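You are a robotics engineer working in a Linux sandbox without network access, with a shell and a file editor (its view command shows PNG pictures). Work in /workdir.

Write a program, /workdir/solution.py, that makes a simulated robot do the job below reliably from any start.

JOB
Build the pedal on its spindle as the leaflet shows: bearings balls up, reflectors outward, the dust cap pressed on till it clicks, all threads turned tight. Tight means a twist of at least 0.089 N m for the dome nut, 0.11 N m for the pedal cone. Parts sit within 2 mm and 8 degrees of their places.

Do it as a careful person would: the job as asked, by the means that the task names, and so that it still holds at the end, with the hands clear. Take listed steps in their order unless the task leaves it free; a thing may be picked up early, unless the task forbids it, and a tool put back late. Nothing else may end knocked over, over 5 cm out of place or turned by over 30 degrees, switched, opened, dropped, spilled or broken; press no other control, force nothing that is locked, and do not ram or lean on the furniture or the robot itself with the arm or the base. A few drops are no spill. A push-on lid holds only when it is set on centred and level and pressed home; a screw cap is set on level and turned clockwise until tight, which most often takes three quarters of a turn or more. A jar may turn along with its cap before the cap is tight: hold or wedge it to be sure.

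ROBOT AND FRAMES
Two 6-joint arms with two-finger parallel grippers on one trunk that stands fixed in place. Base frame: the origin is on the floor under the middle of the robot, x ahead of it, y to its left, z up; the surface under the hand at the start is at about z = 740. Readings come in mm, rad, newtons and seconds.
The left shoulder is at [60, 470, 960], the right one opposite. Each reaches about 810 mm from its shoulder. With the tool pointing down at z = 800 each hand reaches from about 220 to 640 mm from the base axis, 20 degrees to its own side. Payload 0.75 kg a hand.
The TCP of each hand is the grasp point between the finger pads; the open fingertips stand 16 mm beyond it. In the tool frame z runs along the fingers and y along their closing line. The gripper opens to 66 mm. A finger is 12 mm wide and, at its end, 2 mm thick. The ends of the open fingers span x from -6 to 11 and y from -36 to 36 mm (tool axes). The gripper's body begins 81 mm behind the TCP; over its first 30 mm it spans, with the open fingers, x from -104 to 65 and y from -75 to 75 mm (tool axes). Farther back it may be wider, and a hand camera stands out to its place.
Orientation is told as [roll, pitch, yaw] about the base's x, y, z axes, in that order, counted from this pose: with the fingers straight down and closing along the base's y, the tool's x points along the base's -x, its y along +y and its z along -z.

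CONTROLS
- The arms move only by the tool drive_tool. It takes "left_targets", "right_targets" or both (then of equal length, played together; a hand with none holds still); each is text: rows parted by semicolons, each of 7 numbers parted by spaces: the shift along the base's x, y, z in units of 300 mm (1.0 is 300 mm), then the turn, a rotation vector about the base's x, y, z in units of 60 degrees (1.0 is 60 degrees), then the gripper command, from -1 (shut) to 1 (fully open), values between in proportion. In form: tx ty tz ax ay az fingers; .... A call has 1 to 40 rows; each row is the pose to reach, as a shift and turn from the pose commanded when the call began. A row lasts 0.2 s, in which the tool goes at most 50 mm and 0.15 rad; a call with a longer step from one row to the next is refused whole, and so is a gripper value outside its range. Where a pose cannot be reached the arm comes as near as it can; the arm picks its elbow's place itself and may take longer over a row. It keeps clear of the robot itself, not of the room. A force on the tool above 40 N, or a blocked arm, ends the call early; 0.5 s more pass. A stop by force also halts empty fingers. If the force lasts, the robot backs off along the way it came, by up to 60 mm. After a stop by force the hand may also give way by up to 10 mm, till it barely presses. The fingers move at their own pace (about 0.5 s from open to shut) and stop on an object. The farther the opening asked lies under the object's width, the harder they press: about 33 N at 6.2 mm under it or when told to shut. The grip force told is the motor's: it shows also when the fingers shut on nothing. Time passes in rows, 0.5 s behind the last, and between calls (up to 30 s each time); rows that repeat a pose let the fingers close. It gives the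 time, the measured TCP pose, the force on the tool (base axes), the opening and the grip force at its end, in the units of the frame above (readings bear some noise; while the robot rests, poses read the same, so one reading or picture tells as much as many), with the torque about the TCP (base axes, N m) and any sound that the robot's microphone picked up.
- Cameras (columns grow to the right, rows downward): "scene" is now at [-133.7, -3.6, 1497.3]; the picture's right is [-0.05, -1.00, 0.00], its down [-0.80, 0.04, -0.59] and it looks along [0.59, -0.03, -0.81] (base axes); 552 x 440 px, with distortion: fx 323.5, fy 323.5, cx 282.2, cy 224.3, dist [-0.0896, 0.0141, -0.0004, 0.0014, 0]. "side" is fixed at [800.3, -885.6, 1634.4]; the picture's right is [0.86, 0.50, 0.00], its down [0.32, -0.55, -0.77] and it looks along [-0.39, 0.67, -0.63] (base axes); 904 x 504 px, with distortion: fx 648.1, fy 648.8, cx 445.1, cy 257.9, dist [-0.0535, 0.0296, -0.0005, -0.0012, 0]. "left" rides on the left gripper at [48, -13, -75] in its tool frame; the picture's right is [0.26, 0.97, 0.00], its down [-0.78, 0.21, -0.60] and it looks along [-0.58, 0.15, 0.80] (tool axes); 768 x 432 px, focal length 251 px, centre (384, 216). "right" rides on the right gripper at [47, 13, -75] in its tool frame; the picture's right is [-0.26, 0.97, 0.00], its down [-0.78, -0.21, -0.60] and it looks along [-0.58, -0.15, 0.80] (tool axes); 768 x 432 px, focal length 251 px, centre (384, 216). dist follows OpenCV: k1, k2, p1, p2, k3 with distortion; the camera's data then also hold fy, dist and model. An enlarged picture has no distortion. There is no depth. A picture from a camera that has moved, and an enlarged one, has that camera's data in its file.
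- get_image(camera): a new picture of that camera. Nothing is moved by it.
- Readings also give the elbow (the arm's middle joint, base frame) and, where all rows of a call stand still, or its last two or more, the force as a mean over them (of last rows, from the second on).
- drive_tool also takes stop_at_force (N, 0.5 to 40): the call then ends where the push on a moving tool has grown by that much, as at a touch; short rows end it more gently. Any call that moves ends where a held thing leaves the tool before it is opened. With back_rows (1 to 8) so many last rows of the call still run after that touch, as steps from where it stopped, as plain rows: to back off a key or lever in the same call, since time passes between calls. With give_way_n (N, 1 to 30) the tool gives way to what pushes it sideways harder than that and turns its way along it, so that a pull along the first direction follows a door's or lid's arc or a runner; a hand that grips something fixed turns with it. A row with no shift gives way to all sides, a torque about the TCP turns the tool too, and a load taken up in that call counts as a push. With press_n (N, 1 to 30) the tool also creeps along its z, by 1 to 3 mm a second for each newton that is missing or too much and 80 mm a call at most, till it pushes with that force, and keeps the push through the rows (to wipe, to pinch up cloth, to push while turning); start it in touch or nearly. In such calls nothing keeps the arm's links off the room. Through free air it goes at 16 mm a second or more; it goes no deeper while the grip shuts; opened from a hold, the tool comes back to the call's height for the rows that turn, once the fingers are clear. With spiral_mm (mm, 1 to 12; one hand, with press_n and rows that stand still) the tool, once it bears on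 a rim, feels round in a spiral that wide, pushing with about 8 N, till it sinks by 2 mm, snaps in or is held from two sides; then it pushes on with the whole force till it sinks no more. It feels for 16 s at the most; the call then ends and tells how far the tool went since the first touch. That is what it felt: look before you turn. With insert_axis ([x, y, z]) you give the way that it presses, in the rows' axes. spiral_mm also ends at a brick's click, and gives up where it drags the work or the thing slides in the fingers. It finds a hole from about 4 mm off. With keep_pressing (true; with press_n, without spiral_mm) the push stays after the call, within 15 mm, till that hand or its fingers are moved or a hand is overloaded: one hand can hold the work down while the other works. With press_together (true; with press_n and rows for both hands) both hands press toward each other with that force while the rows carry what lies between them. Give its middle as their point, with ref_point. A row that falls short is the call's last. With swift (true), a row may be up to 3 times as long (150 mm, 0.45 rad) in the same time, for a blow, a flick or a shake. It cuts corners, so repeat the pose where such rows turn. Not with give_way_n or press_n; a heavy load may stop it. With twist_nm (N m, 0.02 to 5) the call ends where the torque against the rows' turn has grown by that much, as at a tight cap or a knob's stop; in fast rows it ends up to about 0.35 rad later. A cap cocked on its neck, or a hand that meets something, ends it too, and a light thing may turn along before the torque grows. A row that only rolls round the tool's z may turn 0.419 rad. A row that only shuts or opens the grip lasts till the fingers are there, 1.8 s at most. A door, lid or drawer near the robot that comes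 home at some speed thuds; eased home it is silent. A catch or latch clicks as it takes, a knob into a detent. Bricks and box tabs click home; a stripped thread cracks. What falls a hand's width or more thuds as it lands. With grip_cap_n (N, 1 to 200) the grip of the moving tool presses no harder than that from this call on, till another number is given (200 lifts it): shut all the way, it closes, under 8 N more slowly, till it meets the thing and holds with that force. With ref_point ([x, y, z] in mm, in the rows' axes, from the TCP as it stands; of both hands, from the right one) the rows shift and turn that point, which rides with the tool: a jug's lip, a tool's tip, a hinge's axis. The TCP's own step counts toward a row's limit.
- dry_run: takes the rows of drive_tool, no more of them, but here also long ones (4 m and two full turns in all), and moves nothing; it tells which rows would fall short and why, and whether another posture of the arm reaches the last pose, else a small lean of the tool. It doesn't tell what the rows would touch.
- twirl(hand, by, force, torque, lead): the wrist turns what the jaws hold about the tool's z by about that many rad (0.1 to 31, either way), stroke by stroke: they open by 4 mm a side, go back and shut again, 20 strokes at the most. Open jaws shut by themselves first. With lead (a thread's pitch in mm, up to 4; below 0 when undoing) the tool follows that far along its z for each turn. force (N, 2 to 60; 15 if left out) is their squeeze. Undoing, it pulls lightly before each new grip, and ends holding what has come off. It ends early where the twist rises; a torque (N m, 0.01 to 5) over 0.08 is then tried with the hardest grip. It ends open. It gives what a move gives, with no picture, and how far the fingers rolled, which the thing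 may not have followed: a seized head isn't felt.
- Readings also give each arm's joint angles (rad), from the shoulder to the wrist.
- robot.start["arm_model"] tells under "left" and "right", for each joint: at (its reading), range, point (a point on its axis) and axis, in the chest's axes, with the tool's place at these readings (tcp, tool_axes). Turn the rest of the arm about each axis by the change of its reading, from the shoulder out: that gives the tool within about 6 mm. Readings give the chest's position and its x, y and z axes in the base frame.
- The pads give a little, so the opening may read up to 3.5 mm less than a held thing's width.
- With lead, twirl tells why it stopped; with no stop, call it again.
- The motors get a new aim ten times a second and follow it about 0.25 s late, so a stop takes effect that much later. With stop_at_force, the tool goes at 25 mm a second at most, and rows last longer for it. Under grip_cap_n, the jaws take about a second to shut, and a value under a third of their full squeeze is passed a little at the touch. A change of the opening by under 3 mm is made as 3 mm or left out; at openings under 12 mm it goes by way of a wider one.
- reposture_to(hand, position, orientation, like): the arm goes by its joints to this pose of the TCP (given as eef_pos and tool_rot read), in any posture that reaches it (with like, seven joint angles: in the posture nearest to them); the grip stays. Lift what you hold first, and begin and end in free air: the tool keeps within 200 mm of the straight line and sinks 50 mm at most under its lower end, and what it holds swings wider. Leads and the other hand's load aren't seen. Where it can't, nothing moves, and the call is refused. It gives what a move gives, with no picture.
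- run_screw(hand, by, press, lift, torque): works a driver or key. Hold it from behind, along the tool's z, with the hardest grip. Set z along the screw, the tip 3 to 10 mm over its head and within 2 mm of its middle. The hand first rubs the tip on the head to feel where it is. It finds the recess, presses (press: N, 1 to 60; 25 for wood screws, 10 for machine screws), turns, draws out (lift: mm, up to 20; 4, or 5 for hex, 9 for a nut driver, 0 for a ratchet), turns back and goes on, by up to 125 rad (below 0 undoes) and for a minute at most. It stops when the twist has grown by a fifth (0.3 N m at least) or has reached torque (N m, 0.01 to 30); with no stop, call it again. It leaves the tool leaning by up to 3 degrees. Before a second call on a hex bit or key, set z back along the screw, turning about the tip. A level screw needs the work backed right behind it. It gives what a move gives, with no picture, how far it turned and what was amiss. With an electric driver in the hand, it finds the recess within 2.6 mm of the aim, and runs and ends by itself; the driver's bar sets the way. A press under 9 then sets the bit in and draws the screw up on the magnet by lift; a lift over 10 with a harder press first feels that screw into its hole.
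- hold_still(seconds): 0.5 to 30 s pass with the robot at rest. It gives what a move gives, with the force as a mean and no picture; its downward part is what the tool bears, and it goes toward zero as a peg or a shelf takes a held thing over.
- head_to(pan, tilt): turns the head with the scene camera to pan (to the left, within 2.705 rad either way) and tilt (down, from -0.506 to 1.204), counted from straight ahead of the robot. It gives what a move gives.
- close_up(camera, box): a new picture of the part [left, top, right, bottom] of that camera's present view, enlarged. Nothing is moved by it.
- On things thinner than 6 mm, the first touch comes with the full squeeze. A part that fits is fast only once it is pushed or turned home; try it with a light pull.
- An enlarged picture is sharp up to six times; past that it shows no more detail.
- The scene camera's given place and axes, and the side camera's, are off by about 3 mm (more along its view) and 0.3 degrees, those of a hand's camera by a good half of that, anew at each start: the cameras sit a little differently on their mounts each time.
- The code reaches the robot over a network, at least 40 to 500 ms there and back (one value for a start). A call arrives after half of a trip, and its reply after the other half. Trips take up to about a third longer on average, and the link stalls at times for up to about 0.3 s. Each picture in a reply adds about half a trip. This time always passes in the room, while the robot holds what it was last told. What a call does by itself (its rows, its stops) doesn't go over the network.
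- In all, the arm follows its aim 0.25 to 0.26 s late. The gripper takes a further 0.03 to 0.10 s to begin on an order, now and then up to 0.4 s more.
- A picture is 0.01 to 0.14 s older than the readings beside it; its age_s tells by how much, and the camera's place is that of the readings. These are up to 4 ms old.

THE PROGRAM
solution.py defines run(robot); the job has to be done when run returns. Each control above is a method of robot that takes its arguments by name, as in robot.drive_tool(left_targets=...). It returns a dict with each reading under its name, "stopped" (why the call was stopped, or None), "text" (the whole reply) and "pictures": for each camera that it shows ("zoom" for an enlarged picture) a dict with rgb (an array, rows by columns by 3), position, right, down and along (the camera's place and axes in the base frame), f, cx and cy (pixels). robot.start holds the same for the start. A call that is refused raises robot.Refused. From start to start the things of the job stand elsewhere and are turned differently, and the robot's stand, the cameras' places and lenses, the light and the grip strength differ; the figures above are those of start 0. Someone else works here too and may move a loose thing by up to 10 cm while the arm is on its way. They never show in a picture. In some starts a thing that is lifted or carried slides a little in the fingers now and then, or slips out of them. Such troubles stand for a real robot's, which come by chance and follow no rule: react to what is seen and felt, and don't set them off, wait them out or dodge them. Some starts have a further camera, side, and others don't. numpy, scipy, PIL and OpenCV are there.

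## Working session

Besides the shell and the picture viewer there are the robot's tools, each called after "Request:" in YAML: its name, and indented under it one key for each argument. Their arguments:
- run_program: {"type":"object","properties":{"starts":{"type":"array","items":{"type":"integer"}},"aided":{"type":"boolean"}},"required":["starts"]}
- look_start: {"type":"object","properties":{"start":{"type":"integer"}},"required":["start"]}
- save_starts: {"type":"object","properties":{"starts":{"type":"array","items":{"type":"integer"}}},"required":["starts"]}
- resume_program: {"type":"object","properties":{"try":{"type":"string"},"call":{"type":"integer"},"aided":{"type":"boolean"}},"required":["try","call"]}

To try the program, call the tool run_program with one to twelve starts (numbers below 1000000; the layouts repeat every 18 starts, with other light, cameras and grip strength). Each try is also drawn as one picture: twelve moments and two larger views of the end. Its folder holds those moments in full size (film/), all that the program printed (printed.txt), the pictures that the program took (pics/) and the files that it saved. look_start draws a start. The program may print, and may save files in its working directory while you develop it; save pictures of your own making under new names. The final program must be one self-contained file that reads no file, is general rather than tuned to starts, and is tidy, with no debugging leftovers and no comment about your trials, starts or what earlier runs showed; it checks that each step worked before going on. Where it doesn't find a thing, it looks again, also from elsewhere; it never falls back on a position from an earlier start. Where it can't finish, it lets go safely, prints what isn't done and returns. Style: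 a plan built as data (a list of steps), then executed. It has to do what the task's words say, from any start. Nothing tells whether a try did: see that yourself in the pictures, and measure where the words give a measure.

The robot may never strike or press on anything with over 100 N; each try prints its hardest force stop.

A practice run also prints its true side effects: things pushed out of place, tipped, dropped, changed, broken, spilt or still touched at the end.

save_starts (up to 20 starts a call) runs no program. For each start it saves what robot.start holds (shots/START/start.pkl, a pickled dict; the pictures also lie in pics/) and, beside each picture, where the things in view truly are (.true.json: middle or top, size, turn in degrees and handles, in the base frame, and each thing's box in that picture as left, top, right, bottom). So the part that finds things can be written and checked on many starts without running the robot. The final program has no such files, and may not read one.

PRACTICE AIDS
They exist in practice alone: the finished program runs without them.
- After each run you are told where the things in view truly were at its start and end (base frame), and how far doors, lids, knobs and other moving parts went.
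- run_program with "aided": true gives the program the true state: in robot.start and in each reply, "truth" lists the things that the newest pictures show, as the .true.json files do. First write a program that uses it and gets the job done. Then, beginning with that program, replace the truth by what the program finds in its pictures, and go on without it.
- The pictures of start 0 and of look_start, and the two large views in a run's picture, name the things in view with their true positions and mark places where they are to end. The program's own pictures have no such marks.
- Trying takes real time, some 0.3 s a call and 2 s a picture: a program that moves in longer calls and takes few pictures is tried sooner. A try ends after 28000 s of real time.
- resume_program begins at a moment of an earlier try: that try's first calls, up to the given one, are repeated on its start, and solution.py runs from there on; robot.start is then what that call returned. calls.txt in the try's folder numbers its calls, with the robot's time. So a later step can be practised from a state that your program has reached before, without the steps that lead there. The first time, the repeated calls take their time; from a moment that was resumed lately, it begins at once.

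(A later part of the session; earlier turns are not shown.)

```bash
cd /workdir && cat src/10_geometry.py src/30_fit.py src/50_bench.py
```

```text
"""Builds the bicycle pedal on its spindle.

Things are found by fitting models of their edges to the pictures. The two mats and the jig
serve as landmarks that tell where a hand really is, and each part is steered onto its place by
eye. Lengths are in mm and angles in rad; a pose is a 4 x 4 matrix.
"""
import itertools
from contextlib import suppress
from dataclasses import dataclass, field, replace
from functools import cache, cached_property

import cv2
import numpy as np
from scipy.linalg import block_diag
from scipy.spatial import ConvexHull, KDTree
from scipy.spatial.transform import Rotation

# ---------------------------------------------------------------- geometry

UP = np.array([0.0, 0.0, 1.0])
TOOL_DOWN = np.diag([-1.0, 1.0, -1.0])
DEG = np.pi / 180
norm = np.linalg.norm


def unit(v):
    return v / np.maximum(norm(v, axis=-1, keepdims=True), 1e-9)


def turn(vector):
    return cv2.Rodrigues(np.asarray(vector, float))[0]


def turn_vector(matrix):
    return Rotation.from_matrix(matrix).as_rotvec()


def rx(a):
    c, s = np.cos(a), np.sin(a)
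    return np.array([[1, 0, 0], [0, c, -s], [0, s, c]])


def ry(a):
    c, s = np.cos(a), np.sin(a)
    return np.array([[c, 0, s], [0, 1, 0], [-s, 0, c]])


def rz(a):
    c, s = np.cos(a), np.sin(a)
    return np.array([[c, -s, 0], [s, c, 0], [0, 0, 1]])


def pose(place=(0, 0, 0), axes=None):
    result = np.eye(4)
    result[:3, 3] = place
    if axes is not None:
        result[:3, :3] = axes
    return result


def upright(x, y, z, yaw=0.0):
    return pose((x, y, z), rz(yaw))


def inverse(frame):
    return pose(-frame[:3, :3].T @ frame[:3, 3], frame[:3, :3].T)


def carry(frame, points):
    """Points of a frame, told in its parent's axes."""
    return np.asarray(points, float) @ frame[:3, :3].T + frame[:3, 3]


def nudged(frame, twist):
    """The frame shifted by twist[:3] and turned about its own origin by twist[3:]."""
    return pose(frame[:3, 3] + twist[:3], turn(twist[3:]) @ frame[:3, :3])


def shifted(frame, shift):
    return pose(frame[:3, 3] + shift, frame[:3, :3])


def raised(frame, height):
    return shifted(frame, height * UP)


def difference(frame, origin):
    """The twist that nudges origin into frame."""
    return np.r_[frame[:3, 3] - origin[:3, 3], turn_vector(frame[:3, :3] @ origin[:3, :3].T)]


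def yaw_of(frame):
    return np.arctan2(frame[1, 0] - frame[0, 1], frame[0, 0] + frame[1, 1])


def tilt_of(frame):
    return np.arccos(np.clip(frame[2, 2], -1, 1))


def wrap(angle, period=2 * np.pi):
    return (angle + period / 2) % period - period / 2


def heading(angle):
    return np.array([np.cos(angle), np.sin(angle), 0.0])


def tool_axes(azimuth, lean=0.0):
    """Fingers down and closing level; they lean toward the azimuth, away from the camera."""
    return rz(azimuth) @ ry(-lean) @ TOOL_DOWN


def around(point, radius):
    return np.asarray(point) + radius * np.vstack([np.eye(3), -np.eye(3)])


def box(length, width, height):
    """The corners of a box that stands on the origin."""
    return np.array(list(itertools.product((-length / 2, length / 2), (-width / 2, width / 2), (0, height))))


def swung(frame, axis, direction):
    """The frame turned the shortest way that brings one of its axes to the direction."""
    across = np.cross(frame[:3, axis], direction)
    return nudged(frame, np.r_[0, 0, 0, unit(across) * np.arctan2(norm(across), frame[:3, axis] @ direction)])


# ---------------------------------------------------------------- fitting shapes to pictures

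class Picture:
    """An undistorted picture with maps of its edges."""

    def __init__(self, data):
        self.rgb, self.f, self.centre = data["rgb"], data["f"], np.array([data["cx"], data["cy"]])
        self.size = np.array(self.rgb.shape[1::-1])
        u, _, vt = np.linalg.svd(np.array([data["right"], data["down"], data["along"]]).T)
        self.told = pose(data["position"], u @ vt)
        self.light = np.log(self.rgb.astype(np.float32) + 20)
        self.tensor = self._tensor(self.light, 1.1)
        self.responses = {}

    @staticmethod
    def _tensor(light, blur):
        smooth = cv2.GaussianBlur(light, (0, 0), blur)
        gx, gy = (cv2.Sobel(smooth, cv2.CV_32F, i, 1 - i, scale=1 / 8) for i in (1, 0))
        return np.dstack([(gx * gx).sum(2), (gx * gy).sum(2), (gy * gy).sum(2)])

    @staticmethod
    def _strength(tensor, nx, ny):
        """The contrast of edges whose normal is near (nx, ny)."""
        across = tensor[..., 0] * nx * nx + 2 * tensor[..., 1] * nx * ny + tensor[..., 2] * ny * ny
        along = tensor[..., 0] + tensor[..., 2] - across
        return np.sqrt(np.maximum(across - 5 * along, 0))

    @cached_property
    def colours(self):
        """For each material, how well each pixel fits it, from 0 to 1; a rim of zeros is added."""
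        features = self.light @ np.float32([[1 / 3, 1, 0], [1 / 3, -1, 1], [1 / 3, 0, -1]]) - np.float32([5.05, 0.15, 0.25])
        wood = features[np.all(abs(features) < (0.7, 0.15, 0.14), axis=2)]
        features -= np.median(np.vstack([wood[::9], np.zeros((500, 3))]), axis=0)
        odds = np.array([np.exp(-0.5 * np.sum(((features - m[:3]) / m[3:]) ** 2, 2)) for m in MATERIALS])
        rivals = odds[WOOD] + odds[RED] + 0.02
        return np.pad([odd / (rivals + odd * (material > RED)) for material, odd in enumerate(odds)], ((0, 0), (1, 1), (1, 1)))

    def lookup(self, maps, layers, pixels, shrink=1):
        """Values at these pixels in maps that have a rim and may be shrunken."""
        spots = np.clip((pixels + 0.5) / shrink + 1, 0, np.array(maps.shape[:0:-1]) - 1).astype(int)
        return maps[layers, spots[..., 1], spots[..., 0]]

    def project(self, points):
        """Pixels of points in the camera's axes."""
        return self.f * points[..., :2] / np.maximum(points[..., 2:], 1e-3) + self.centre

    def ray(self, pixels):
        pixels = np.asarray(pixels, float)
        return np.concatenate([(pixels - self.centre) / self.f, np.ones(pixels.shape[:-1] + (1,))], -1)

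    def shows(self, pixels, margin=3):
        return np.all((pixels > margin) & (pixels < self.size - 1 - margin), axis=-1)

    def crossings(self, pixels, normals, reach, keep=5):
        """Offsets along the normals, and clearness from 0 to 1, of the best edges near each pixel."""
        offsets = np.arange(-reach - 1, reach + 2, dtype=float)
        tangents = normals[:, ::-1] * [1, -1]
        tensor = 0
        for aside in (-2, 0, 2):
            spots = (pixels + aside * tangents)[:, None] + offsets[:, None] * normals[:, None]
            tensor = tensor + cv2.remap(self.tensor, spots.astype(np.float32), None, cv2.INTER_LINEAR) / 3
        profile = self._strength(tensor, normals[:, :1], normals[:, 1:])
        before, here, after = profile[:, :-2], profile[:, 1:-1], profile[:, 2:]
        clear = np.where((here > before) & (here >= after), here ** 2 / (here ** 2 + 0.03 ** 2), 0)
        fine = offsets[1:-1] + np.clip(0.5 * (after - before) / np.maximum(2 * here - before - after, 1e-6), -0.5, 0.5)
        best = np.argsort(-clear * np.exp(-0.5 * (fine / reach) ** 2), axis=1)[:, :keep]
        return np.take_along_axis(fine, best, 1), np.take_along_axis(clear, best, 1)

    def response(self, shrink):
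        """For eight directions, how much an edge near each pixel of a shrunken picture stands out."""
        if shrink not in self.responses:
            small = cv2.resize(self.light, None, fx=1 / shrink, fy=1 / shrink, interpolation=cv2.INTER_AREA)
            tensor, layers = self._tensor(small, 0.8), []
            for angle in np.arange(8) * np.pi / 8:
                strength = self._strength(tensor, float(np.cos(angle)), float(np.sin(angle)))
                clear = strength ** 2 / (strength ** 2 + (0.04 * shrink ** 0.5) ** 2)
                layers.append(cv2.GaussianBlur(clear, (0, 0), 0.8) - 0.5 * cv2.GaussianBlur(clear, (0, 0), 5))
            self.responses[shrink] = np.pad(layers, ((0, 0), (1, 1), (1, 1)))
        return self.responses[shrink]

    def edginess(self, pixels, normals, shrink):
        directions = np.round(np.arctan2(normals[:, 1], normals[:, 0]) * 8 / np.pi).astype(int) % 8
        return self.lookup(self.response(shrink), directions, pixels, shrink)


@dataclass(eq=False)
class Sight:
    """Pictures taken from one camera pose, with the bodies that ride along and block the view."""
    pictures: list
    pose: np.ndarray
    spread: np.ndarray = None
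    riders: list = field(default_factory=list)

    def samples(self, body, picture, others=()):
        """The body's edge samples in plain view: points, pixels, pixel normals and weights."""
        eye = self.pose[:3, 3]
        points, tangents, weights = body.shape.outline(carry(inverse(body.pose), eye))
        points, tangents = carry(body.pose, points), tangents @ body.pose[:3, :3].T
        back = inverse(self.pose)
        local = carry(back, points)
        pixels = picture.project(local)
        chosen = np.flatnonzero((weights > 0) & (local[:, 2] > 12) & picture.shows(pixels))
        chosen = chosen[~self.hidden(points[chosen], [body, *others])]
        along = picture.project(carry(back, points[chosen] + 0.1 * tangents[chosen])) - pixels[chosen]
        weights = weights[chosen] * np.minimum(1, norm(along, axis=1) * 10 * body.shape.step / 4)
        return points[chosen], pixels[chosen], unit(along)[:, ::-1] * [1, -1], weights, chosen

    def faces(self, body, others=()):
        """The body's coloured samples in plain view, but for steel that mirrors the table: points and materials."""
        faces = body.shape.faces
        points, normals, materials = carry(body.pose, faces[:, :3]), faces[:, 3:6] @ body.pose[:3, :3].T, faces[:, 6].astype(int)
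        rays = unit(self.pose[:3, 3] - points)
        facing = np.sum(rays * normals, 1)
        mirrors = (materials == STEEL) & (2 * facing * normals[:, 2] < rays[:, 2])
        chosen = (facing > 0.15) & ~mirrors & ~self.hidden(points, [body, *others])
        return points[chosen], materials[chosen]

    def pixels(self, picture, points):
        return picture.project(carry(inverse(self.pose), points))

    def likeness(self, body, others=(), weights=None):
        """How well the last picture has the body's colours, from 0 to 1; a map may weigh its pixels."""
        picture = self.pictures[-1]
        points, materials = self.faces(body, others)
        pixels = self.pixels(picture, points)
        fits = picture.lookup(picture.colours, materials, pixels) * (1 if weights is None else picture.lookup(weights, 0, pixels))
        return fits.sum() / (picture.shows(pixels, -1).sum() + 0.5)

    def hidden(self, points, bodies):
        hidden = np.zeros(len(points), bool)
        for body in {id(b): b for b in bodies}.values():
            hidden |= body.hides(points, self.pose[:3, 3])
        local = carry(inverse(self.pose), points)
        for rider in self.riders:
            hidden |= rider.hides(local, np.zeros(3))
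        return hidden

    def pixel_rates(self, picture, points):
        """How the pixels of points move as the points move: N x 2 x 3."""
        local = carry(inverse(self.pose), points)
        axes = self.pose[:3, :3].T
        return picture.f / local[:, 2, None, None] * (axes[:2] - (local[:, :2] / local[:, 2:])[:, :, None] * axes[2])

    def on_level(self, picture, pixels, z):
        """Where the pixels' rays meet the height z."""
        rays = picture.ray(pixels) @ self.pose[:3, :3].T
        return self.pose[:3, 3] + rays * ((z - self.pose[2, 3]) / np.minimum(rays[..., 2:], -1e-3))


def doubt(across, up, tilt, yaw):
    """The covariance of a pose that may be off by so many mm and degrees."""
    return np.diag(np.maximum([across, across, up, tilt * DEG, tilt * DEG, yaw * DEG], 1e-4) ** 2)


def doubt_at(covariance, lever):
    """A pose's covariance, told for an origin that lies farther on by the lever."""
    shift = np.eye(6)
    shift[:3, 3:] = np.cross(lever, np.eye(3))
    return shift @ covariance @ shift.T


def twist_rates(rates, points, origin):
    """Extends rates by a point's shift to rates by a twist about the origin."""
    arms = (points - origin).reshape(len(points), *[1] * (rates.ndim - 2), 3)
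    return np.concatenate([rates, np.cross(arms, rates)], -1)


def fit(sights, bodies, others=(), reaches=(12, 6, 3), priors=None, free=None):
    """Refines the sights and bodies that have a spread, and rates each body's support from 0 to 1.

    Returns the covariance of each of them.
    """
    free = free or [item for item in [*sights, *bodies] if item.spread is not None]
    column = {item: 6 * k for k, item in enumerate(free)}
    means = {item: (priors or {}).get(item, item.pose) for item in free}
    stiffness = block_diag(np.zeros((0, 0)), *[np.linalg.inv(item.spread) for item in free])
    everything = [*bodies, *others]
    system = stiffness
    for reach in reaches:
        blocks = []
        for sight, (index, body) in itertools.product(sights, enumerate(bodies)):
            for picture in sight.pictures:
                points, pixels, normals, weights, _ = sight.samples(body, picture, everything)
                if len(points):
                    slopes = np.einsum("ni,nij->nj", normals, sight.pixel_rates(picture, points))
                    rows = np.zeros((len(points), len(stiffness)))
                    for item, sign in ((body, 1), (sight, -1)):
                        if item in column:
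                            rows[:, column[item]:column[item] + 6] = sign * twist_rates(slopes, points, item.pose[:3, 3])
                    blocks.append((rows, weights, np.full(len(points), index), norm(slopes, axis=1), *picture.crossings(pixels, normals, reach)))
        if not blocks:
            for body in bodies:
                body.support = 0.0
            break
        rows, weights, owners, scales, offsets, clear = (np.concatenate(part) for part in zip(*blocks))
        drift = np.concatenate([difference(item.pose, means[item]) for item in free] + [np.zeros(0)])
        step = np.zeros(len(stiffness))
        for width in np.geomspace(reach / 2, max(reach / 5, 1.0), 6):
            odds = clear * np.exp(-0.5 * ((offsets - (rows @ step)[:, None]) / width) ** 2)
            total = odds.sum(1) + 1e-9
            trust = weights * total / (total + 0.25) / (width ** 2 + (0.25 * scales) ** 2)
            system = rows.T @ (rows * trust[:, None]) + stiffness
            step = np.linalg.solve(system, rows.T @ (trust * (odds * offsets).sum(1) / total) - stiffness @ drift)
        for item, k in column.items():
            item.pose = nudged(item.pose, step[k:k + 6])
        match = (np.sqrt(clear) * np.exp(-0.5 * ((offsets - (rows @ step)[:, None]) / 1.8) ** 2)).max(1)
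        for index, body in enumerate(bodies):
            mine = weights * (owners == index)
            body.support = float(mine @ match / (mine.sum() + 2))
    covariance = np.linalg.inv(system)
    return {item: covariance[k:k + 6, k:k + 6] for item, k in column.items()}


def search(sight, bodies, mover, others=(), count=2500, keep=3):
    """Likely poses of the mover, a body or the sight itself, within about twice its spread."""
    random = np.random.default_rng(0)
    origin, layers = mover.pose[:3, 3], []
    for picture in sight.pictures:
        found = [sight.samples(body, picture, [*bodies, *others])[:4] for body in bodies]
        points, pixels, normals, weights = (np.concatenate(part) for part in zip(*found))
        if len(points) > 5:
            some = slice(None, None, 1 + len(points) // 260)
            rates = twist_rates(sight.pixel_rates(picture, points[some]), points[some], origin)
            layers.append((picture, pixels[some], rates * (-1 if mover is sight else 1), normals[some], weights[some]))
    if not layers:
        return [mover.pose]
    stiffness = np.linalg.inv(mover.spread)
    metric = sum(np.einsum("nij,nik->jk", rates, rates) / len(rates) for _, _, rates, _, _ in layers) / len(layers)
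    travel = np.sqrt(np.trace(metric @ mover.spread))

    def rate(twists, shrink):
        total = -0.012 * np.sum(twists @ stiffness * twists, 1)
        for picture, pixels, rates, normals, weights in layers:
            spots = (pixels.ravel() + twists @ rates.reshape(-1, 6).T).reshape(len(twists), -1, 2)
            total = total + picture.edginess(spots, normals, shrink) @ weights / weights.sum() / len(layers)
        return total

    def distinct(twists, scores, number, apart):
        chosen = []
        for k in np.argsort(-scores)[:400]:
            if all((twists[k] - c) @ metric @ (twists[k] - c) > apart ** 2 for c in chosen):
                chosen.append(twists[k])
                if len(chosen) == number:
                    break
        return np.array(chosen)

    shrink = 4 if travel > 30 else 2
    twists = 1.15 * random.normal(size=(count, 6)) @ np.linalg.cholesky(mover.spread).T
    twists[0] = 0
    for width in (2.5, 1.5, 0.9):
        seeds = distinct(twists, rate(twists, shrink), 12, 2.5 * shrink)
        jitter = np.linalg.cholesky(np.linalg.inv(metric / (0.6 * width * shrink) ** 2 + 4 * stiffness))
        twists = np.vstack([seeds, np.repeat(seeds, count // 30, 0) + random.normal(size=(len(seeds) * (count // 30), 6)) @ jitter.T])
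    return [nudged(mover.pose, t) for t in distinct(twists, rate(twists, 2), keep, 2.5 * shrink)]


def settle_on(sight, bodies, mover, others=(), keep=3):
    """Puts the mover at the best of its likely poses, and tells the bodies' support there."""
    start, tried = mover.pose, []
    for candidate in search(sight, bodies, mover, others, keep=keep):
        mover.pose = candidate
        fit([sight], bodies, others, (8, 4, 3), {mover: start}, [mover])
        drift = difference(mover.pose, start)
        supports = [body.support for body in bodies]
        tried.append((np.mean(supports) - 0.003 * drift @ np.linalg.solve(mover.spread, drift), mover.pose, supports))
    _, mover.pose, supports = max(tried, key=lambda outcome: outcome[0])
    for body, support in zip(bodies, supports):
        body.support = support
    return np.mean(supports)


# ---------------------------------------------------------------- what is on the table

WORK_AREA = np.vstack([(470, 0, TABLE) + box(500, 1000, 0), (850, 0, TABLE + 270)])
FOUND = 0.42


class Bench:
    """What is known of the things on the table, and the looking that keeps it true."""

    def __init__(self, robot):
        self.robot = robot
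        self.arms = [Arm(robot, name) for name in ("left", "right")]
        self.lens = Picture(robot.start["pictures"]["scene"])
        self.ground, self.furniture, self.parts = Ground(), [Body(platform_shape(), pose())], []
        self.head = self.jig = self.foreign = None

    @property
    def fitted(self):
        return [part for part in self.parts if part.seat is not None]

    def bodies(self, *without):
        """Everything that stands on the table."""
        left_out = [*without, *(arm.part for arm in self.arms), *(part for part in self.parts if not part.found)]
        return [body for body in (self.jig, *self.ground.mats, *self.furniture, *self.parts) if body and body not in left_out]

    def glance(self, points):
        """The head camera's enlarged view of these points."""
        return Sight([enlarged(self.robot, "scene", self.lens, carry(inverse(self.head), points))], self.head)

    def survey(self):
        self.furniture, self.parts = self.furniture[:1], []
        for arm in self.arms:
            arm.go_home()
        for pan, tilt in ((0.0, 0.92), (0.2, 0.82), (-0.2, 1.0)):
            self.robot.head_to(pan=pan, tilt=tilt)
            self.head = Picture(self.robot.get_image(camera="scene")["pictures"]["scene"]).told
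            if self.find_landmarks():
                break
        else:
            raise Trouble("the jig and the two mats were not all found")
        for mat in self.ground.mats:
            sight = self.glance(carry(mat.pose, box(MAT[0] + 150, MAT[1] + 200, 90)))
            for kind, posts in dict(KIT)[mat.shape]:
                part = Part(kind.shape, mat.pose, name=kind.name, kind=kind, perches=[mat.pose @ pose(post) for post in posts])
                self.seek(part, sight)
                self.parts.append(part)
        self.foreign = KDTree(Finder(self.glance(WORK_AREA), self.ground, self.bodies(*self.furniture)).foreign())

    def find_landmarks(self):
        """Finds the jig, the mats and the leaflet, and by them corrects the head camera's pose."""
        whole, found, plain_mat = self.glance(WORK_AREA), [], mat_shape([], [])
        for shape, period in ((JIG.shape, HALF), (plain_mat, HALF), (plain_mat, HALF), (leaflet_shape(), WHOLE)):
            found.append(Finder(whole, Ground(), self.furniture + found).find(shape, period))
        if min(body.support for body in found) < 0.15:
            return False
        for k, shapes in enumerate(([JIG.shape], dict(KIT), dict(KIT))):
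            finder = Finder(self.glance(found[k].surroundings(25)), Ground(), self.furniture)
            options = [finder.refine(shape, found[k].pose @ upright(0, 0, 0, yaw), 3) for shape in shapes for yaw in (0, HALF)]
            found[k] = max(options, key=lambda body: body.support)
            whole.pictures.append(finder.picture)
        found, whole.spread = [body.moved(spread=doubt(5, 0, 0, 2)) for body in found], doubt(3, 4, 0.3, 0.3)
        fit([whole], found, self.furniture, (6, 4, 3, 3))
        jig, *mats, leaflet = (body.moved() for body in found)
        if min(body.support for body in (jig, *mats)) < 0.5 or mats[0].shape is mats[1].shape:
            return False
        self.head, self.ground, self.jig = whole.pose, Ground(mats), Part(jig.shape, jig.pose, name=JIG.name, kind=JIG)
        self.furniture.append(leaflet)
        return True

    def match(self, part, sight):
        """The best match for the part in a picture."""
        finder, kind = Finder(sight, self.ground, self.bodies(part)), part.kind
        best = finder.find(kind.shape, kind.period, (), part.perches)
        if best.support < 0.55 and kind.sides:
            best = finder.find(kind.shape, kind.period, kind.sides, part.perches)
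        return best

    def seek(self, part, sight):
        """Looks for a part with the head camera: in this picture, else all over the table. Tells whether it is found."""
        areas = sorted(itertools.product((310, 560), (-400, -135, 135, 400), (TABLE,)), key=lambda middle: norm(middle - part.place))
        best = None
        for sight in itertools.chain([sight], (self.glance(middle + box(330, 350, 40)) for middle in areas)):
            body = self.match(part, sight)
            if 0.25 < body.support < 0.55:
                body = self.match(part, self.glance(body.surroundings(20)))
            best = body if best is None or body.support > best.support else best
            if best.support > FOUND:
                break
        if best.support > 0.33:
            part.adopt(best)
        part.found = best.support > 0.33
        return part.found

    def track_landmarks(self):
        """Finds the jig and the mats anew with the head camera; what they carry goes with them."""
        for landmark in (self.jig, *self.ground.mats):
            riders = self.fitted if landmark is self.jig else [
                part for part in self.bodies(self.jig, *self.ground.mats, *self.furniture) if landmark.gap(part.place[None])[0] < 12]
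            finder = Finder(self.glance(landmark.surroundings(25)), Ground(), self.furniture)
            best = finder.refine(landmark.shape, landmark.pose, 3)
            if best.support < 0.5:
                rough = Finder(self.glance(landmark.surroundings(130)), Ground(), self.furniture).find(landmark.shape, HALF)
                turned = upright(0, 0, 0, HALF * round((yaw_of(landmark.pose) - yaw_of(rough.pose)) / HALF))
                finder = Finder(self.glance(rough.surroundings(25)), Ground(), self.furniture)
                best = max(best, finder.refine(landmark.shape, rough.pose @ turned, 2), key=lambda body: body.support)
            if best.support < 0.25:
                raise Trouble("the jig or a mat was not found")
            change = upright(*best.place[:2], landmark.place[2], yaw_of(best.pose)) @ inverse(landmark.pose)
            if norm(carry(change, landmark.corners) - landmark.corners, axis=1).max() > 2.5:
                for body in (landmark, *riders):
                    body.pose = change @ body.pose
                for part in riders:
                    part.perches = [change @ perch for perch in part.perches]

    def guide(self, step):
        """What the step's part goes on."""
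        return min((part for part in self.fitted if part.kind is step.guide), key=lambda part: abs(part.seat[0, 3] - step.x), default=self.jig)

    def landmark_near(self, point):
        return min([self.jig, *self.ground.mats], key=lambda body: body.gap(point[None])[0])

    def look(self, arm, anchor, close=None, needed=0.3):
        """Takes a picture and a close one of these points, and finds by the anchor where the hand is."""
        if arm.mount is arm.told_mount and not arm.load:
            arm.align_camera()
        sight, bodies = arm.sight([arm.picture()]), self.bodies()
        expected = sight.pose
        sight.spread = 2 * sight.spread
        if settle_on(sight, [anchor], sight, bodies) < 0.45:
            sight.pose = expected
        if close is not None:
            sight.pictures.append(arm.picture(carry(expected @ inverse(sight.pose), close)))
        aids = [body.moved(spread=doubt(1.5, 0.2, 0, 0.4)) for body in [self.jig, *self.ground.mats] if body is not anchor]
        aids += [part.moved(spread=doubt(0.3, 0.15, 0.2, 1)) for part in self.fitted if anchor is self.jig]
        covariance = fit([sight], [anchor, *aids], bodies, (6, 3, 3), {sight: expected})[sight]
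        if anchor.support < needed:
            raise Trouble(f"the {anchor.name or 'mat'} is not where it was")
        if anchor.support > 0.45:
            hand = sight.pose @ inverse(arm.mount)
            arm.linkage.learn(arm.told, hand, doubt_at(covariance, hand[:3, 3] - sight.pose[:3, 3]))
        sight.pose, sight.spread = arm.hand @ arm.mount, None
        return sight

    def refit(self, sight, part, spread, turns=1):
        """The part as it best fits the close picture; several turns of it may be tried."""
        sight, middle = replace(sight, pictures=sight.pictures[-1:]), pose(part.shape.bounds[0])
        if not part.kind.period:
            unturned = np.eye(6) - 0.99 * block_diag(np.zeros((3, 3)), np.outer(part.pose[:3, 2], part.pose[:3, 2]))
            turns, spread = 1, unturned @ spread @ unturned
        starts = [part.pose @ middle @ upright(0, 0, 0, k * part.kind.period / turns) @ inverse(middle) for k in range(turns)]
        best = max((part.moved(start, spread) for start in starts), key=lambda body: settle_on(sight, [body], body, self.bodies(part)))
        best.spread = fit([sight], [best], self.bodies(part), (3,), {best: part.pose} if turns == 1 else None)[best]
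        return best

    def study(self, arm, part, afresh):
        """Looks at a part on the table from the hand, and corrects its pose."""
        if part is self.jig:
            self.look(arm, part)
            return
        sight = self.look(arm, self.landmark_near(part.place), part.surroundings(14 if afresh else 7), 0)
        best = self.refit(sight, part, part.spread + doubt(2.5, 0.7, 0.4, 3), 4 if afresh else 1)
        if best.support < 0.55 and afresh:
            best = max(best, self.match(part, sight), key=lambda body: body.support)
        if best.support < FOUND:
            raise Trouble(f"the {part.name} is not where it was")
        part.adopt(best)
```

```bash
cd /workdir && cat src/25_models.py src/80_plan.py
```

```text
# ---------------------------------------------------------------- the kit

WOOD, RED, GREEN, BLUE, BRASS, AMBER, PALE, BLACK, STEEL = range(9)
# Log brightness, red over green and green over blue against the table's wood; then how far each strays.
MATERIALS = np.array([
    [0.00, 0.00, 0.00, 0.30, 0.05, 0.05], [-0.38, 0.45, -0.15, 0.35, 0.10, 0.08],
    [-0.40, -0.30, -0.14, 0.35, 0.08, 0.07], [-0.26, -0.59, -0.70, 0.40, 0.20, 0.20],
    [-0.50, 0.24, 0.35, 0.45, 0.16, 0.25], [-0.55, 0.41, 0.75, 0.40, 0.13, 0.25],
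    [0.00, -0.09, -0.19, 0.45, 0.08, 0.06], [-1.25, -0.07, -0.20, 0.55, 0.12, 0.10],
    [-0.35, -0.03, -0.15, 0.50, 0.11, 0.07]], np.float32)
TABLE = 740.0
MAT = np.array([249.6, 189.6, 9.0])
STUD_OFFSET = 32.0
THREAD_PITCH = 1.0


def mat_shape(pegs, stands):
    """A mat with its pegs (x, y, radius, height) and stands (x, y, length, width, height), about the middle of its top."""
    shape = Shape(7.0).prism(rectangle(0, 0, *MAT[:2]), -MAT[2], 0, 1.0, (0.3, 0, 1)).coat(RED, 120)
    for x, y, radius, height in pegs:
        shape.lathe(x, y, [(radius, 0), (radius, height - 0.8), (radius - 0.8, height)], (0.15, 0.2, 0))
    for *outline, height in stands:
        shape.prism(rectangle(*outline), 0, height, 0, (0.3, 0, 0.5))
    return shape


def small_mat_shape():
    pegs = [(-92, -3, 2.5, 5), (-42, -3, 2.5, 5), (80, -3, 3.6, 5.5), (-60, 57, 11, 3.7)]
    shape = mat_shape(pegs, [(45, 55, 10, 19, 12), (93, 55, 10, 19, 12)])
    for x, y, radius in ((-92, -62, 8), (-35, -62, 8), (20, -3, 8), (25, -62, 5), (80, -62, 5)):
        shape.drum(x, y, 0, 8, radius).drum(x, y, 8, 11, radius / 2)
    return shape.ring_patch(-92, -62, 11.3, 9, BLUE, count=30)


def large_mat_shape():
    pegs = [(28, -45, 2.6, 15.5), (92, -45, 2.6, 15.5), (40, 55, 4.5, 15.5)]
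    shape = mat_shape(pegs, [(-62, 55, 80, 25.5, 10)]).solid(rectangle(-66, -45, 80, 25.5), 0, 10)
    return shape.ring_patch(-86, -45, 13, 6, PALE).ring_patch(-46, -45, 13, 6, PALE)


def platform_shape():
    """The front of the robot's own platform."""
    return Shape(12.0).prism(rectangle(83, 0, 200, 1300), 780, 834)


def leaflet_shape(width=408.0, length=303.0, lean=30.0):
    """A board that leans back toward +x from the middle of its foot."""
    corners = np.array([(0, y, z + length / 2) for y, z in rectangle(0, 0, width, length)]) @ ry(lean * DEG).T
    shape, front = Shape(10.0).hull(np.vstack([corners, corners * (1, 1.07, 1) + (4, 0, 0)])), ry(lean * DEG) @ (-1, 0, 0)
    for a, b in zip(corners, np.roll(corners, 1, 0)):
        shape.line(a, b, front, front)
    return shape.coat(PALE, 200)


def jig_shape(length=130.0, width=96.0, height=21.8, label=(-39.0, 62.5, 11.3), cradle=(32.0, 12.0, 40.2), bed=42.0, lip=(3.6, 46.7),
              collar=(10.6, 33.7), shaft=(4.95, 115.0), tip=(4.0, 2.95, 129.0)):
    shape = Shape(4.0).prism(rectangle(0, 0, length, width), 0, height, 1.5, (0.2, 0.5, 1)).coat(GREEN, 100)
    shape.prism(rectangle(0, *label), height, height, 0, (0, 0, 1), solid=False)
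    shape.patch([(x, label[0], height) for x in (-28, -25, -22, 22, 25, 28)], UP, PALE)
    for x in (-cradle[0], cradle[0]):
        shape.prism(rectangle(x, 0, *cradle[1:]), height, bed, 0.8, (0.3, 0.7, 1))
        for side in (-1, 1):
            shape.prism(rectangle(x, side * (cradle[2] - lip[0]) / 2, cradle[1], lip[0]), bed - 1, lip[1], 0.8, (0, 0.3, 0.7))
    shape.lathe(0, 0, [(collar[0], collar[1] - 3.5), collar], (0, 1.5))
    return shape.lathe(0, 0, [(shaft[0], collar[1]), shaft, (tip[0], shaft[1] + 1), (tip[0], tip[2] - 1), tip[1:]], (0.5, 0, 0, 0.5, 1))


def seal_shape(radius=12.0, hole=5.3, height=3.0, bevel=0.4):
    shape = Shape(2.0).lathe(0, 0, [(radius - bevel, 0), (radius, bevel), (radius, height - bevel), (radius - bevel, height)], (0, 1, 1, 0.3))
    return shape.circle(0, 0, height - bevel + 0.3, hole).ring_patch(0, 0, height, 9, BLUE)


def bearing_shape(radius=10.43, hole=5.2, cage=3.65):
    shape = Shape(2.0).lathe(0, 0, [(radius, 0), (radius, cage)], (0.7, 1))
    return shape.circle(0, 0, cage, hole, weight=1.5).ring_patch(0, 0, cage / 2, radius, BRASS, 0).ring_patch(0, 0, cage, radius - 0.5, BRASS)


def washer_shape(radius=7.96, hole=3.39, height=1.6):
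    return Shape(1.5).lathe(0, 0, [(radius, 0), (radius, height)], (0.1, 1)).circle(0, 0, height, hole).ring_patch(0, 0, height, 5.7, PALE)


def nut_shape(corner=7.55, hexagon=7.95, dome=6.22, centre=7.7):
    shape = Shape(1.5).prism(polygon(0, 0, corner, 6, np.pi / 6), 0, hexagon, 0, (0.7, 0.5, 1)).ring_patch(0, 0, centre + 0.77 * dome, 0.64 * dome, BRASS, 50)
    shape.ring_patch(0, 0, hexagon / 2, 0.87 * corner, BRASS, 0, 6)
    return shape.ball(0, 0, centre, dome, hexagon).drum(0, 0, hexagon, centre + 0.5 * dome, 0.87 * dome).drum(0, 0, hexagon, centre + 0.85 * dome, 0.55 * dome)


def cone_shape(radius=10.7, face=10.25, hole=4.28, height=9.2, bevel=0.67):
    shape = Shape(1.8).lathe(0, 0, [(face, 0), (radius, bevel), (radius, height - bevel), (face, height)], (0.6, 1, 1, 0.6))
    shape.circle(0, 0, height, hole, weight=2).circle(0, 0, 0, hole, (-90, -90), 2)
    return shape.ring_patch(0, 0, height, 7.2, STEEL).ring_patch(0, 0, 0, 7.2, STEEL, -90).ring_patch(0, 0, height / 2, radius, STEEL, 0, 24)


def cap_shape(radius=14.74, face=12.76, side=17.0, height=19.0):
    shape = Shape(2.0).lathe(0, 0, [(radius, 0), (radius, side), (face, height)], (0.7, 1, 0.7))
    return shape.ring_patch(0, 0, height, 9, BLACK).ring_patch(0, 0, side / 2, radius, BLACK, 0)


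def barrel_shape(radius=8.94, hole=5.4, height=66.0, bevel=0.45, mouth=0.8):
    shape = Shape(2.0).lathe(0, 0, [(radius, 0), (radius, height - bevel), (radius - bevel, height)], (0.7, 2, 0))
    shape.solids.pop()
    return shape.circle(0, 0, height - mouth, hole, weight=2).ring_patch(0, 0, height, 7.3, PALE)


def block_shape(back=-11.0, front=13.9, width=24.0, height=66.0, hole=3.34, slot=(7.07, 12.0, 14.1), mouth=9.6):
    """Its origin is under the hole, and its slot faces +x."""
    w, (floor, lip, s), m = width / 2, slot, mouth / 2
    half = [(back, -w), (front, -w), (front, -m), (lip, -m), (lip, -s / 2), (floor, -s / 2)]
    shape = Shape(2.0).prism(rectangle((back + front) / 2, 0, front - back, width), 0, height, 0, (0.7, 0.4, 0)).coat(BLACK)
    shape.solids.clear()
    shape.solid(rectangle((back + floor) / 2, 0, floor - back, width), 0, height)
    for side in (-1, 1):
        shape.solid(rectangle((back + front) / 2, side * (w + s / 2) / 2, front - back, w - s / 2), 0, height)
    shape.prism(half + [(x, -y) for x, y in half[::-1]], height, height, 0, (0, 0, 1.3), solid=False)
    return shape.circle(0, 0, height, hole, weight=1.5)


def reflector_shape(thickness=3.85, width=12.7, height=60.0):
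    return Shape(2.0).prism(rectangle(0, 0, thickness, width), 0, height, 0, (1.5, 0.6, 2)).coat(AMBER)


def strip_shape(straight, radius, thickness, hole):
    """The round-ended strip of both end plates."""
    shape = Shape(2.5)
    for z, slopes, up in ((0, (-90, 0), -UP), (thickness, (0, 90), UP)):
        for side in (-1, 1):
            shape.line((-straight, side * radius, z), (straight, side * radius, z), (0, side, 0), up, weight=1 if z else 0.3)
            shape.circle(side * straight, 0, z, radius, slopes, 1 if z else 0.3, (-90 * side, -90 * side + 180))
        shape.circle(0, 0, z, hole, (slopes[0] + slopes[1],) * 2, 1.5)
    ends = [[side * straight, 0] + radius * heading(a - side * np.pi / 2)[:2] for side in (1, -1) for a in np.linspace(0, np.pi, 7)]
    return shape.solid(ends, 0, thickness).coat(STEEL)


def studded_plate_shape(straight=31.9, radius=15.7, thickness=3.0, hole=5.26, offset=32.0, stud=2.95, face=2.0, height=80.6, tab=(32.0, 13.7, 14.0, 2.0, 6.5)):
    shape = strip_shape(straight, radius, thickness, hole)
    for side in (-1, 1):
        shape.lathe(side * offset, 0, [(stud, thickness), (stud, height - 0.8), (face, height)], (0.3, 0.5, 0.7))
        for z in (20, 45, 70):
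            shape.ring_patch(side * offset, 0, z, stud, STEEL, 0, 8)
        for edge in (-1, 1):
            shape.prism(rectangle(side * tab[0], edge * tab[1], *tab[2:4]), thickness, tab[4], 0, (0, 0, 0.3))
    return shape


def outer_plate_shape(straight=31.9, radius=15.7, thickness=3.0, hole=5.26, offset=32.0, eye=3.25, cup=(12.6, 11.0, 6.7)):
    shape = strip_shape(straight, radius, thickness, hole)
    for side in (-1, 1):
        shape.circle(side * offset, 0, thickness, eye, weight=1.5)
    outside, inside = (polygon(0, 0, reach, 8) for reach in (cup[0] + 0.5, cup[1] + 0.8))
    for k in range(8):
        shape.solid([outside[k - 1], outside[k], inside[k], inside[k - 1]], thickness, 8.0)
    return shape.circle(0, 0, cup[2], cup[0], weight=0.4).circle(0, 0, cup[2], cup[1], weight=0.4).circle(0, 0, thickness, cup[0], (0, 0), 0.4)


def finger_shape(side):
    """One finger in the tool's axes, as it stands when the gripper is shut."""
    def spots(*rows):
        return np.array(rows, float) * [1, side, 1]

    end = spots((-1.25, -0.13, 16.6), (8.6, -0.03, 17.05), (8.6, 2.4, 16.0), (-1.25, 2.0, 16.0))
    knee = spots((-22.45, 5.76, -43), (20.55, 5.76, -43), (20.55, 27.8, -43), (-22.45, 27.8, -43))
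    root = spots(*itertools.product((-26, 30), (7, 30), (-53, -82)))
    shape = Shape(1.5).hull(np.vstack([end, knee])).hull(np.vstack([knee, root])).line(end[0], end[1], -UP, weight=3)
    for k in (0, 2):
        shape.line(end[k], 0.4 * end[k] + 0.6 * knee[k], -UP)
    return shape


def gripper_shape():
    """The gripper without its fingers, in the tool's axes: rail, housing, camera, wrist and palm."""
    shape = Shape(10.0)
    for x0, x1, width, low, high in ((-38, 38, 150, -111, -81), (-106, 0, 52, -165, -81), (36, 66, 50, -100, -71), (-30, 30, 74, -230, -111), (-22, 22, 44, -81, -77)):
        shape.solid(rectangle((x0 + x1) / 2, 0, x1 - x0, width), low, high)
    return shape


@dataclass(eq=False)
class Grip:
    """A way to hold a part, told in its own axes."""
    point: tuple            # where the pads meet it
    width: float
    slack: float            # how much less deep will do
    period: float = 0.0     # the fingers close along y turned by the phase and any number of periods; 0 is any turn
    phase: float = 0.0
    cost: float = 0.0
    fits: bool = True       # whether the part can go on the pedal when held so


@dataclass(eq=False)
class Kind:
    name: str
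    shape: Shape
    grips: list
    period: float = 0.0         # the turn after which it looks the same; 0 if it is round
    sides: tuple = ()           # how it can lie other than upright
    tip: float = 40 * DEG       # from this tilt it falls upright
    reversible: bool = False    # whether both ends are alike
    threaded: bool = False
    squeeze: float = 9.0        # how far under its width the fingers are told to shut
    drop: float = 8.0           # how far above its seat it may be let go
    top: tuple = None           # the height at which the fingertips press it home, and their opening

    @property
    def radius(self):
        return norm(self.shape.corners[:, :2], axis=1).max()


WHOLE, HALF, QUARTER, SIXTH = 2 * np.pi, np.pi, np.pi / 2, np.pi / 3
JIG = Kind("jig", jig_shape(), [Grip((0, 0, 28.5), 21.2, 0.0)], HALF)
SEAL = Kind("seal", seal_shape(), [Grip((0, 0, 1.5), 24.0, 3.5)], reversible=True, drop=-3, top=(3.0, 13.5))
BEARING = Kind("bearing", bearing_shape(), [Grip((0, 0, 2.0), 20.9, 3.0)], top=(5.2, 13.0))
STUDDED_PLATE = Kind("studded plate", studded_plate_shape(), [Grip((0, 0, 1.5), 31.4, 3.5, HALF)] + [
    Grip((x, 0, 62.0), 5.9, 3.0, HALF, QUARTER, 1.0, False) for x in (-STUD_OFFSET, STUD_OFFSET)], HALF, (rx(99 * DEG),), 28 * DEG, top=(3.0, 16.0))
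BARREL = Kind("barrel", barrel_shape(), [Grip((0, 0, 55.0), 17.9, 3.0)], 0, (rx(QUARTER),), 0, True, squeeze=3.5, top=(66.0, 13.0))
BLOCK = Kind("tread block", block_shape(), [Grip((0, 0, 55.0), 24.0, 3.0, HALF), Grip((1.45, 0, 55.0), 24.9, 3.0, HALF, QUARTER, 1.0, False)],
             WHOLE, tuple(rx(QUARTER) @ rz(k * QUARTER) for k in range(4)), 0, squeeze=3.5, top=(66.0, 14.0))
REFLECTOR = Kind("reflector", reflector_shape(), [Grip((0, 0, 53.0), 12.7, 3.0, HALF), Grip((0, 0, 53.0), 3.85, 3.0, HALF, QUARTER, 2.0)], HALF, (ry(QUARTER),), 0, True, squeeze=3.5, drop=17, top=(60.0, 3.0))
OUTER_PLATE = Kind("outer plate", outer_plate_shape(), [Grip((0, 0, 1.5), 31.4, 3.5, HALF)], HALF, top=(8.0, 22.0))
WASHER = Kind("washer", washer_shape(), [Grip((0, 0, 1.6), 15.9, 3.0)], reversible=True, top=(1.6, 9.5))
NUT = Kind("dome nut", nut_shape(), [Grip((0, 0, 6.4), 13.1, 1.5, SIXTH, QUARTER)], SIXTH, (ry(QUARTER),), 25 * DEG, threaded=True)
CONE = Kind("cone", cone_shape(), [Grip((0, 0, 6.0), 21.4, 2.0)], 0, (rx(QUARTER),), reversible=True, threaded=True)
CAP = Kind("dust cap", cap_shape(), [Grip((0, 0, 9.0), 29.5, 3.0)], squeeze=4.5, top=(19.0, 12.5))

# What each mat holds, the most striking first, with the places of the posts that some parts are kept on.
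KIT = [
    (large_mat_shape(), [(BLOCK, []), (BLOCK, []), (OUTER_PLATE, [(-66, -45, 10)]), (STUDDED_PLATE, []), (BARREL, [])]),
    (small_mat_shape(), [(REFLECTOR, [(45, 55, 0)]), (REFLECTOR, [(93, 55, 0)]), (SEAL, [(-92, -62, 8.3)]),
                         (BEARING, [(-35, -62, 8.3)]), (BEARING, [(20, -3, 8.3)]), (WASHER, [(25, -62, 8.8)]),
                         (WASHER, [(80, -62, 8.8)]), (CAP, []), (NUT, []), (NUT, []), (CONE, [])])]


@dataclass(eq=False)
class Part(Body):
    kind: Kind = None
    perches: list = field(default_factory=list)
    found: bool = False
    seat: np.ndarray = None     # its pose on the jig, once it is fitted

    def adopt(self, body):
        """Takes over a fitted body's pose; of two like ends, the upper one counts as the top."""
        self.pose, self.spread, self.support, self.found = body.pose, body.spread, body.support, True
        if self.kind.reversible and body.pose[2, 2] < -0.3:
            middle = pose(self.shape.bounds[0])
            self.pose = body.pose @ middle @ pose(axes=ry(HALF)) @ inverse(middle)


# ---------------------------------------------------------------- the plan

@dataclass
class Gate:
    """An edge that a part must pass on its way down."""
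    z: float                # above the table
    aim: float              # how near the part must be aimed there


@dataclass
class Step:
    title: str
    worker: type
    kind: Kind = None       # the part that is fitted
    x: float = 0.0          # its seat on the jig: along it,
    z: float = 0.0          # and above the table
    gates: tuple = ()
    guide: Kind = JIG       # what it goes on
    twist: float = 0.0      # N m at the wrist, which include the wrist's own friction

    @property
    def depth(self):
        return self.gates[0].z - self.z

    @property
    def seat(self):
        return upright(self.x, 0, self.z, HALF * (self.x < 0))


SPINDLE, SHOULDER, LIPS = Gate(129.0, 0.6), Gate(115.5, 0.3), Gate(46.7, 0.5)
STUD, SLOT, CUP = Gate(122.6, 0.4), Gate(111.0, 0.3), Gate(119.0, 0.3)
PLAN = [
    Step("find the parts", Surveyor),
    Step("bring the jig within reach", Hauler),
    Step("fit the seal", Fitter, SEAL, 0, 33.7, (SPINDLE, SHOULDER)),
    Step("fit the inner bearing", Fitter, BEARING, 0, 36.7, (SPINDLE, SHOULDER)),
    Step("fit the studded plate", Fitter, STUDDED_PLATE, 0, 42.0, (SPINDLE, SHOULDER, LIPS)),
    Step("fit the barrel", Fitter, BARREL, 0, 45.0, (SPINDLE, SHOULDER)),
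    Step("fit the first tread block", Fitter, BLOCK, 32.0, 45.0, (STUD,), STUDDED_PLATE),
    Step("fit the second tread block", Fitter, BLOCK, -32.0, 45.0, (STUD,), STUDDED_PLATE),
    Step("fit the first reflector", Fitter, REFLECTOR, 41.3, 51.0, (SLOT,), BLOCK),
    Step("fit the second reflector", Fitter, REFLECTOR, -41.3, 51.0, (SLOT,), BLOCK),
    Step("fit the outer plate", Fitter, OUTER_PLATE, 0, 111.0, (SPINDLE, STUD), STUDDED_PLATE),
    Step("fit the first washer", Fitter, WASHER, 32.0, 114.0, (STUD,), OUTER_PLATE),
    Step("fit the second washer", Fitter, WASHER, -32.0, 114.0, (STUD,), OUTER_PLATE),
    Step("screw on the first dome nut", Screwer, NUT, 32.0, 115.6, (STUD,), OUTER_PLATE, 0.21),
    Step("screw on the second dome nut", Screwer, NUT, -32.0, 115.6, (STUD,), OUTER_PLATE, 0.21),
    Step("fit the outer bearing", Fitter, BEARING, 0, 114.9, (SPINDLE, CUP)),
    Step("screw on the cone", Screwer, CONE, 0, 120.1, (SPINDLE,), twist=0.23),
    Step("press on the dust cap", Snapper, CAP, 0, 114.0, (SPINDLE,)),
]


def run(robot):
    bench = Bench(robot)
    for count, step in enumerate(PLAN):
        if not step.worker(bench, step).carry_out():
            print("Not done: " + "; ".join(left.title for left in PLAN[count:]))
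            return
    print("The pedal is built.")
```

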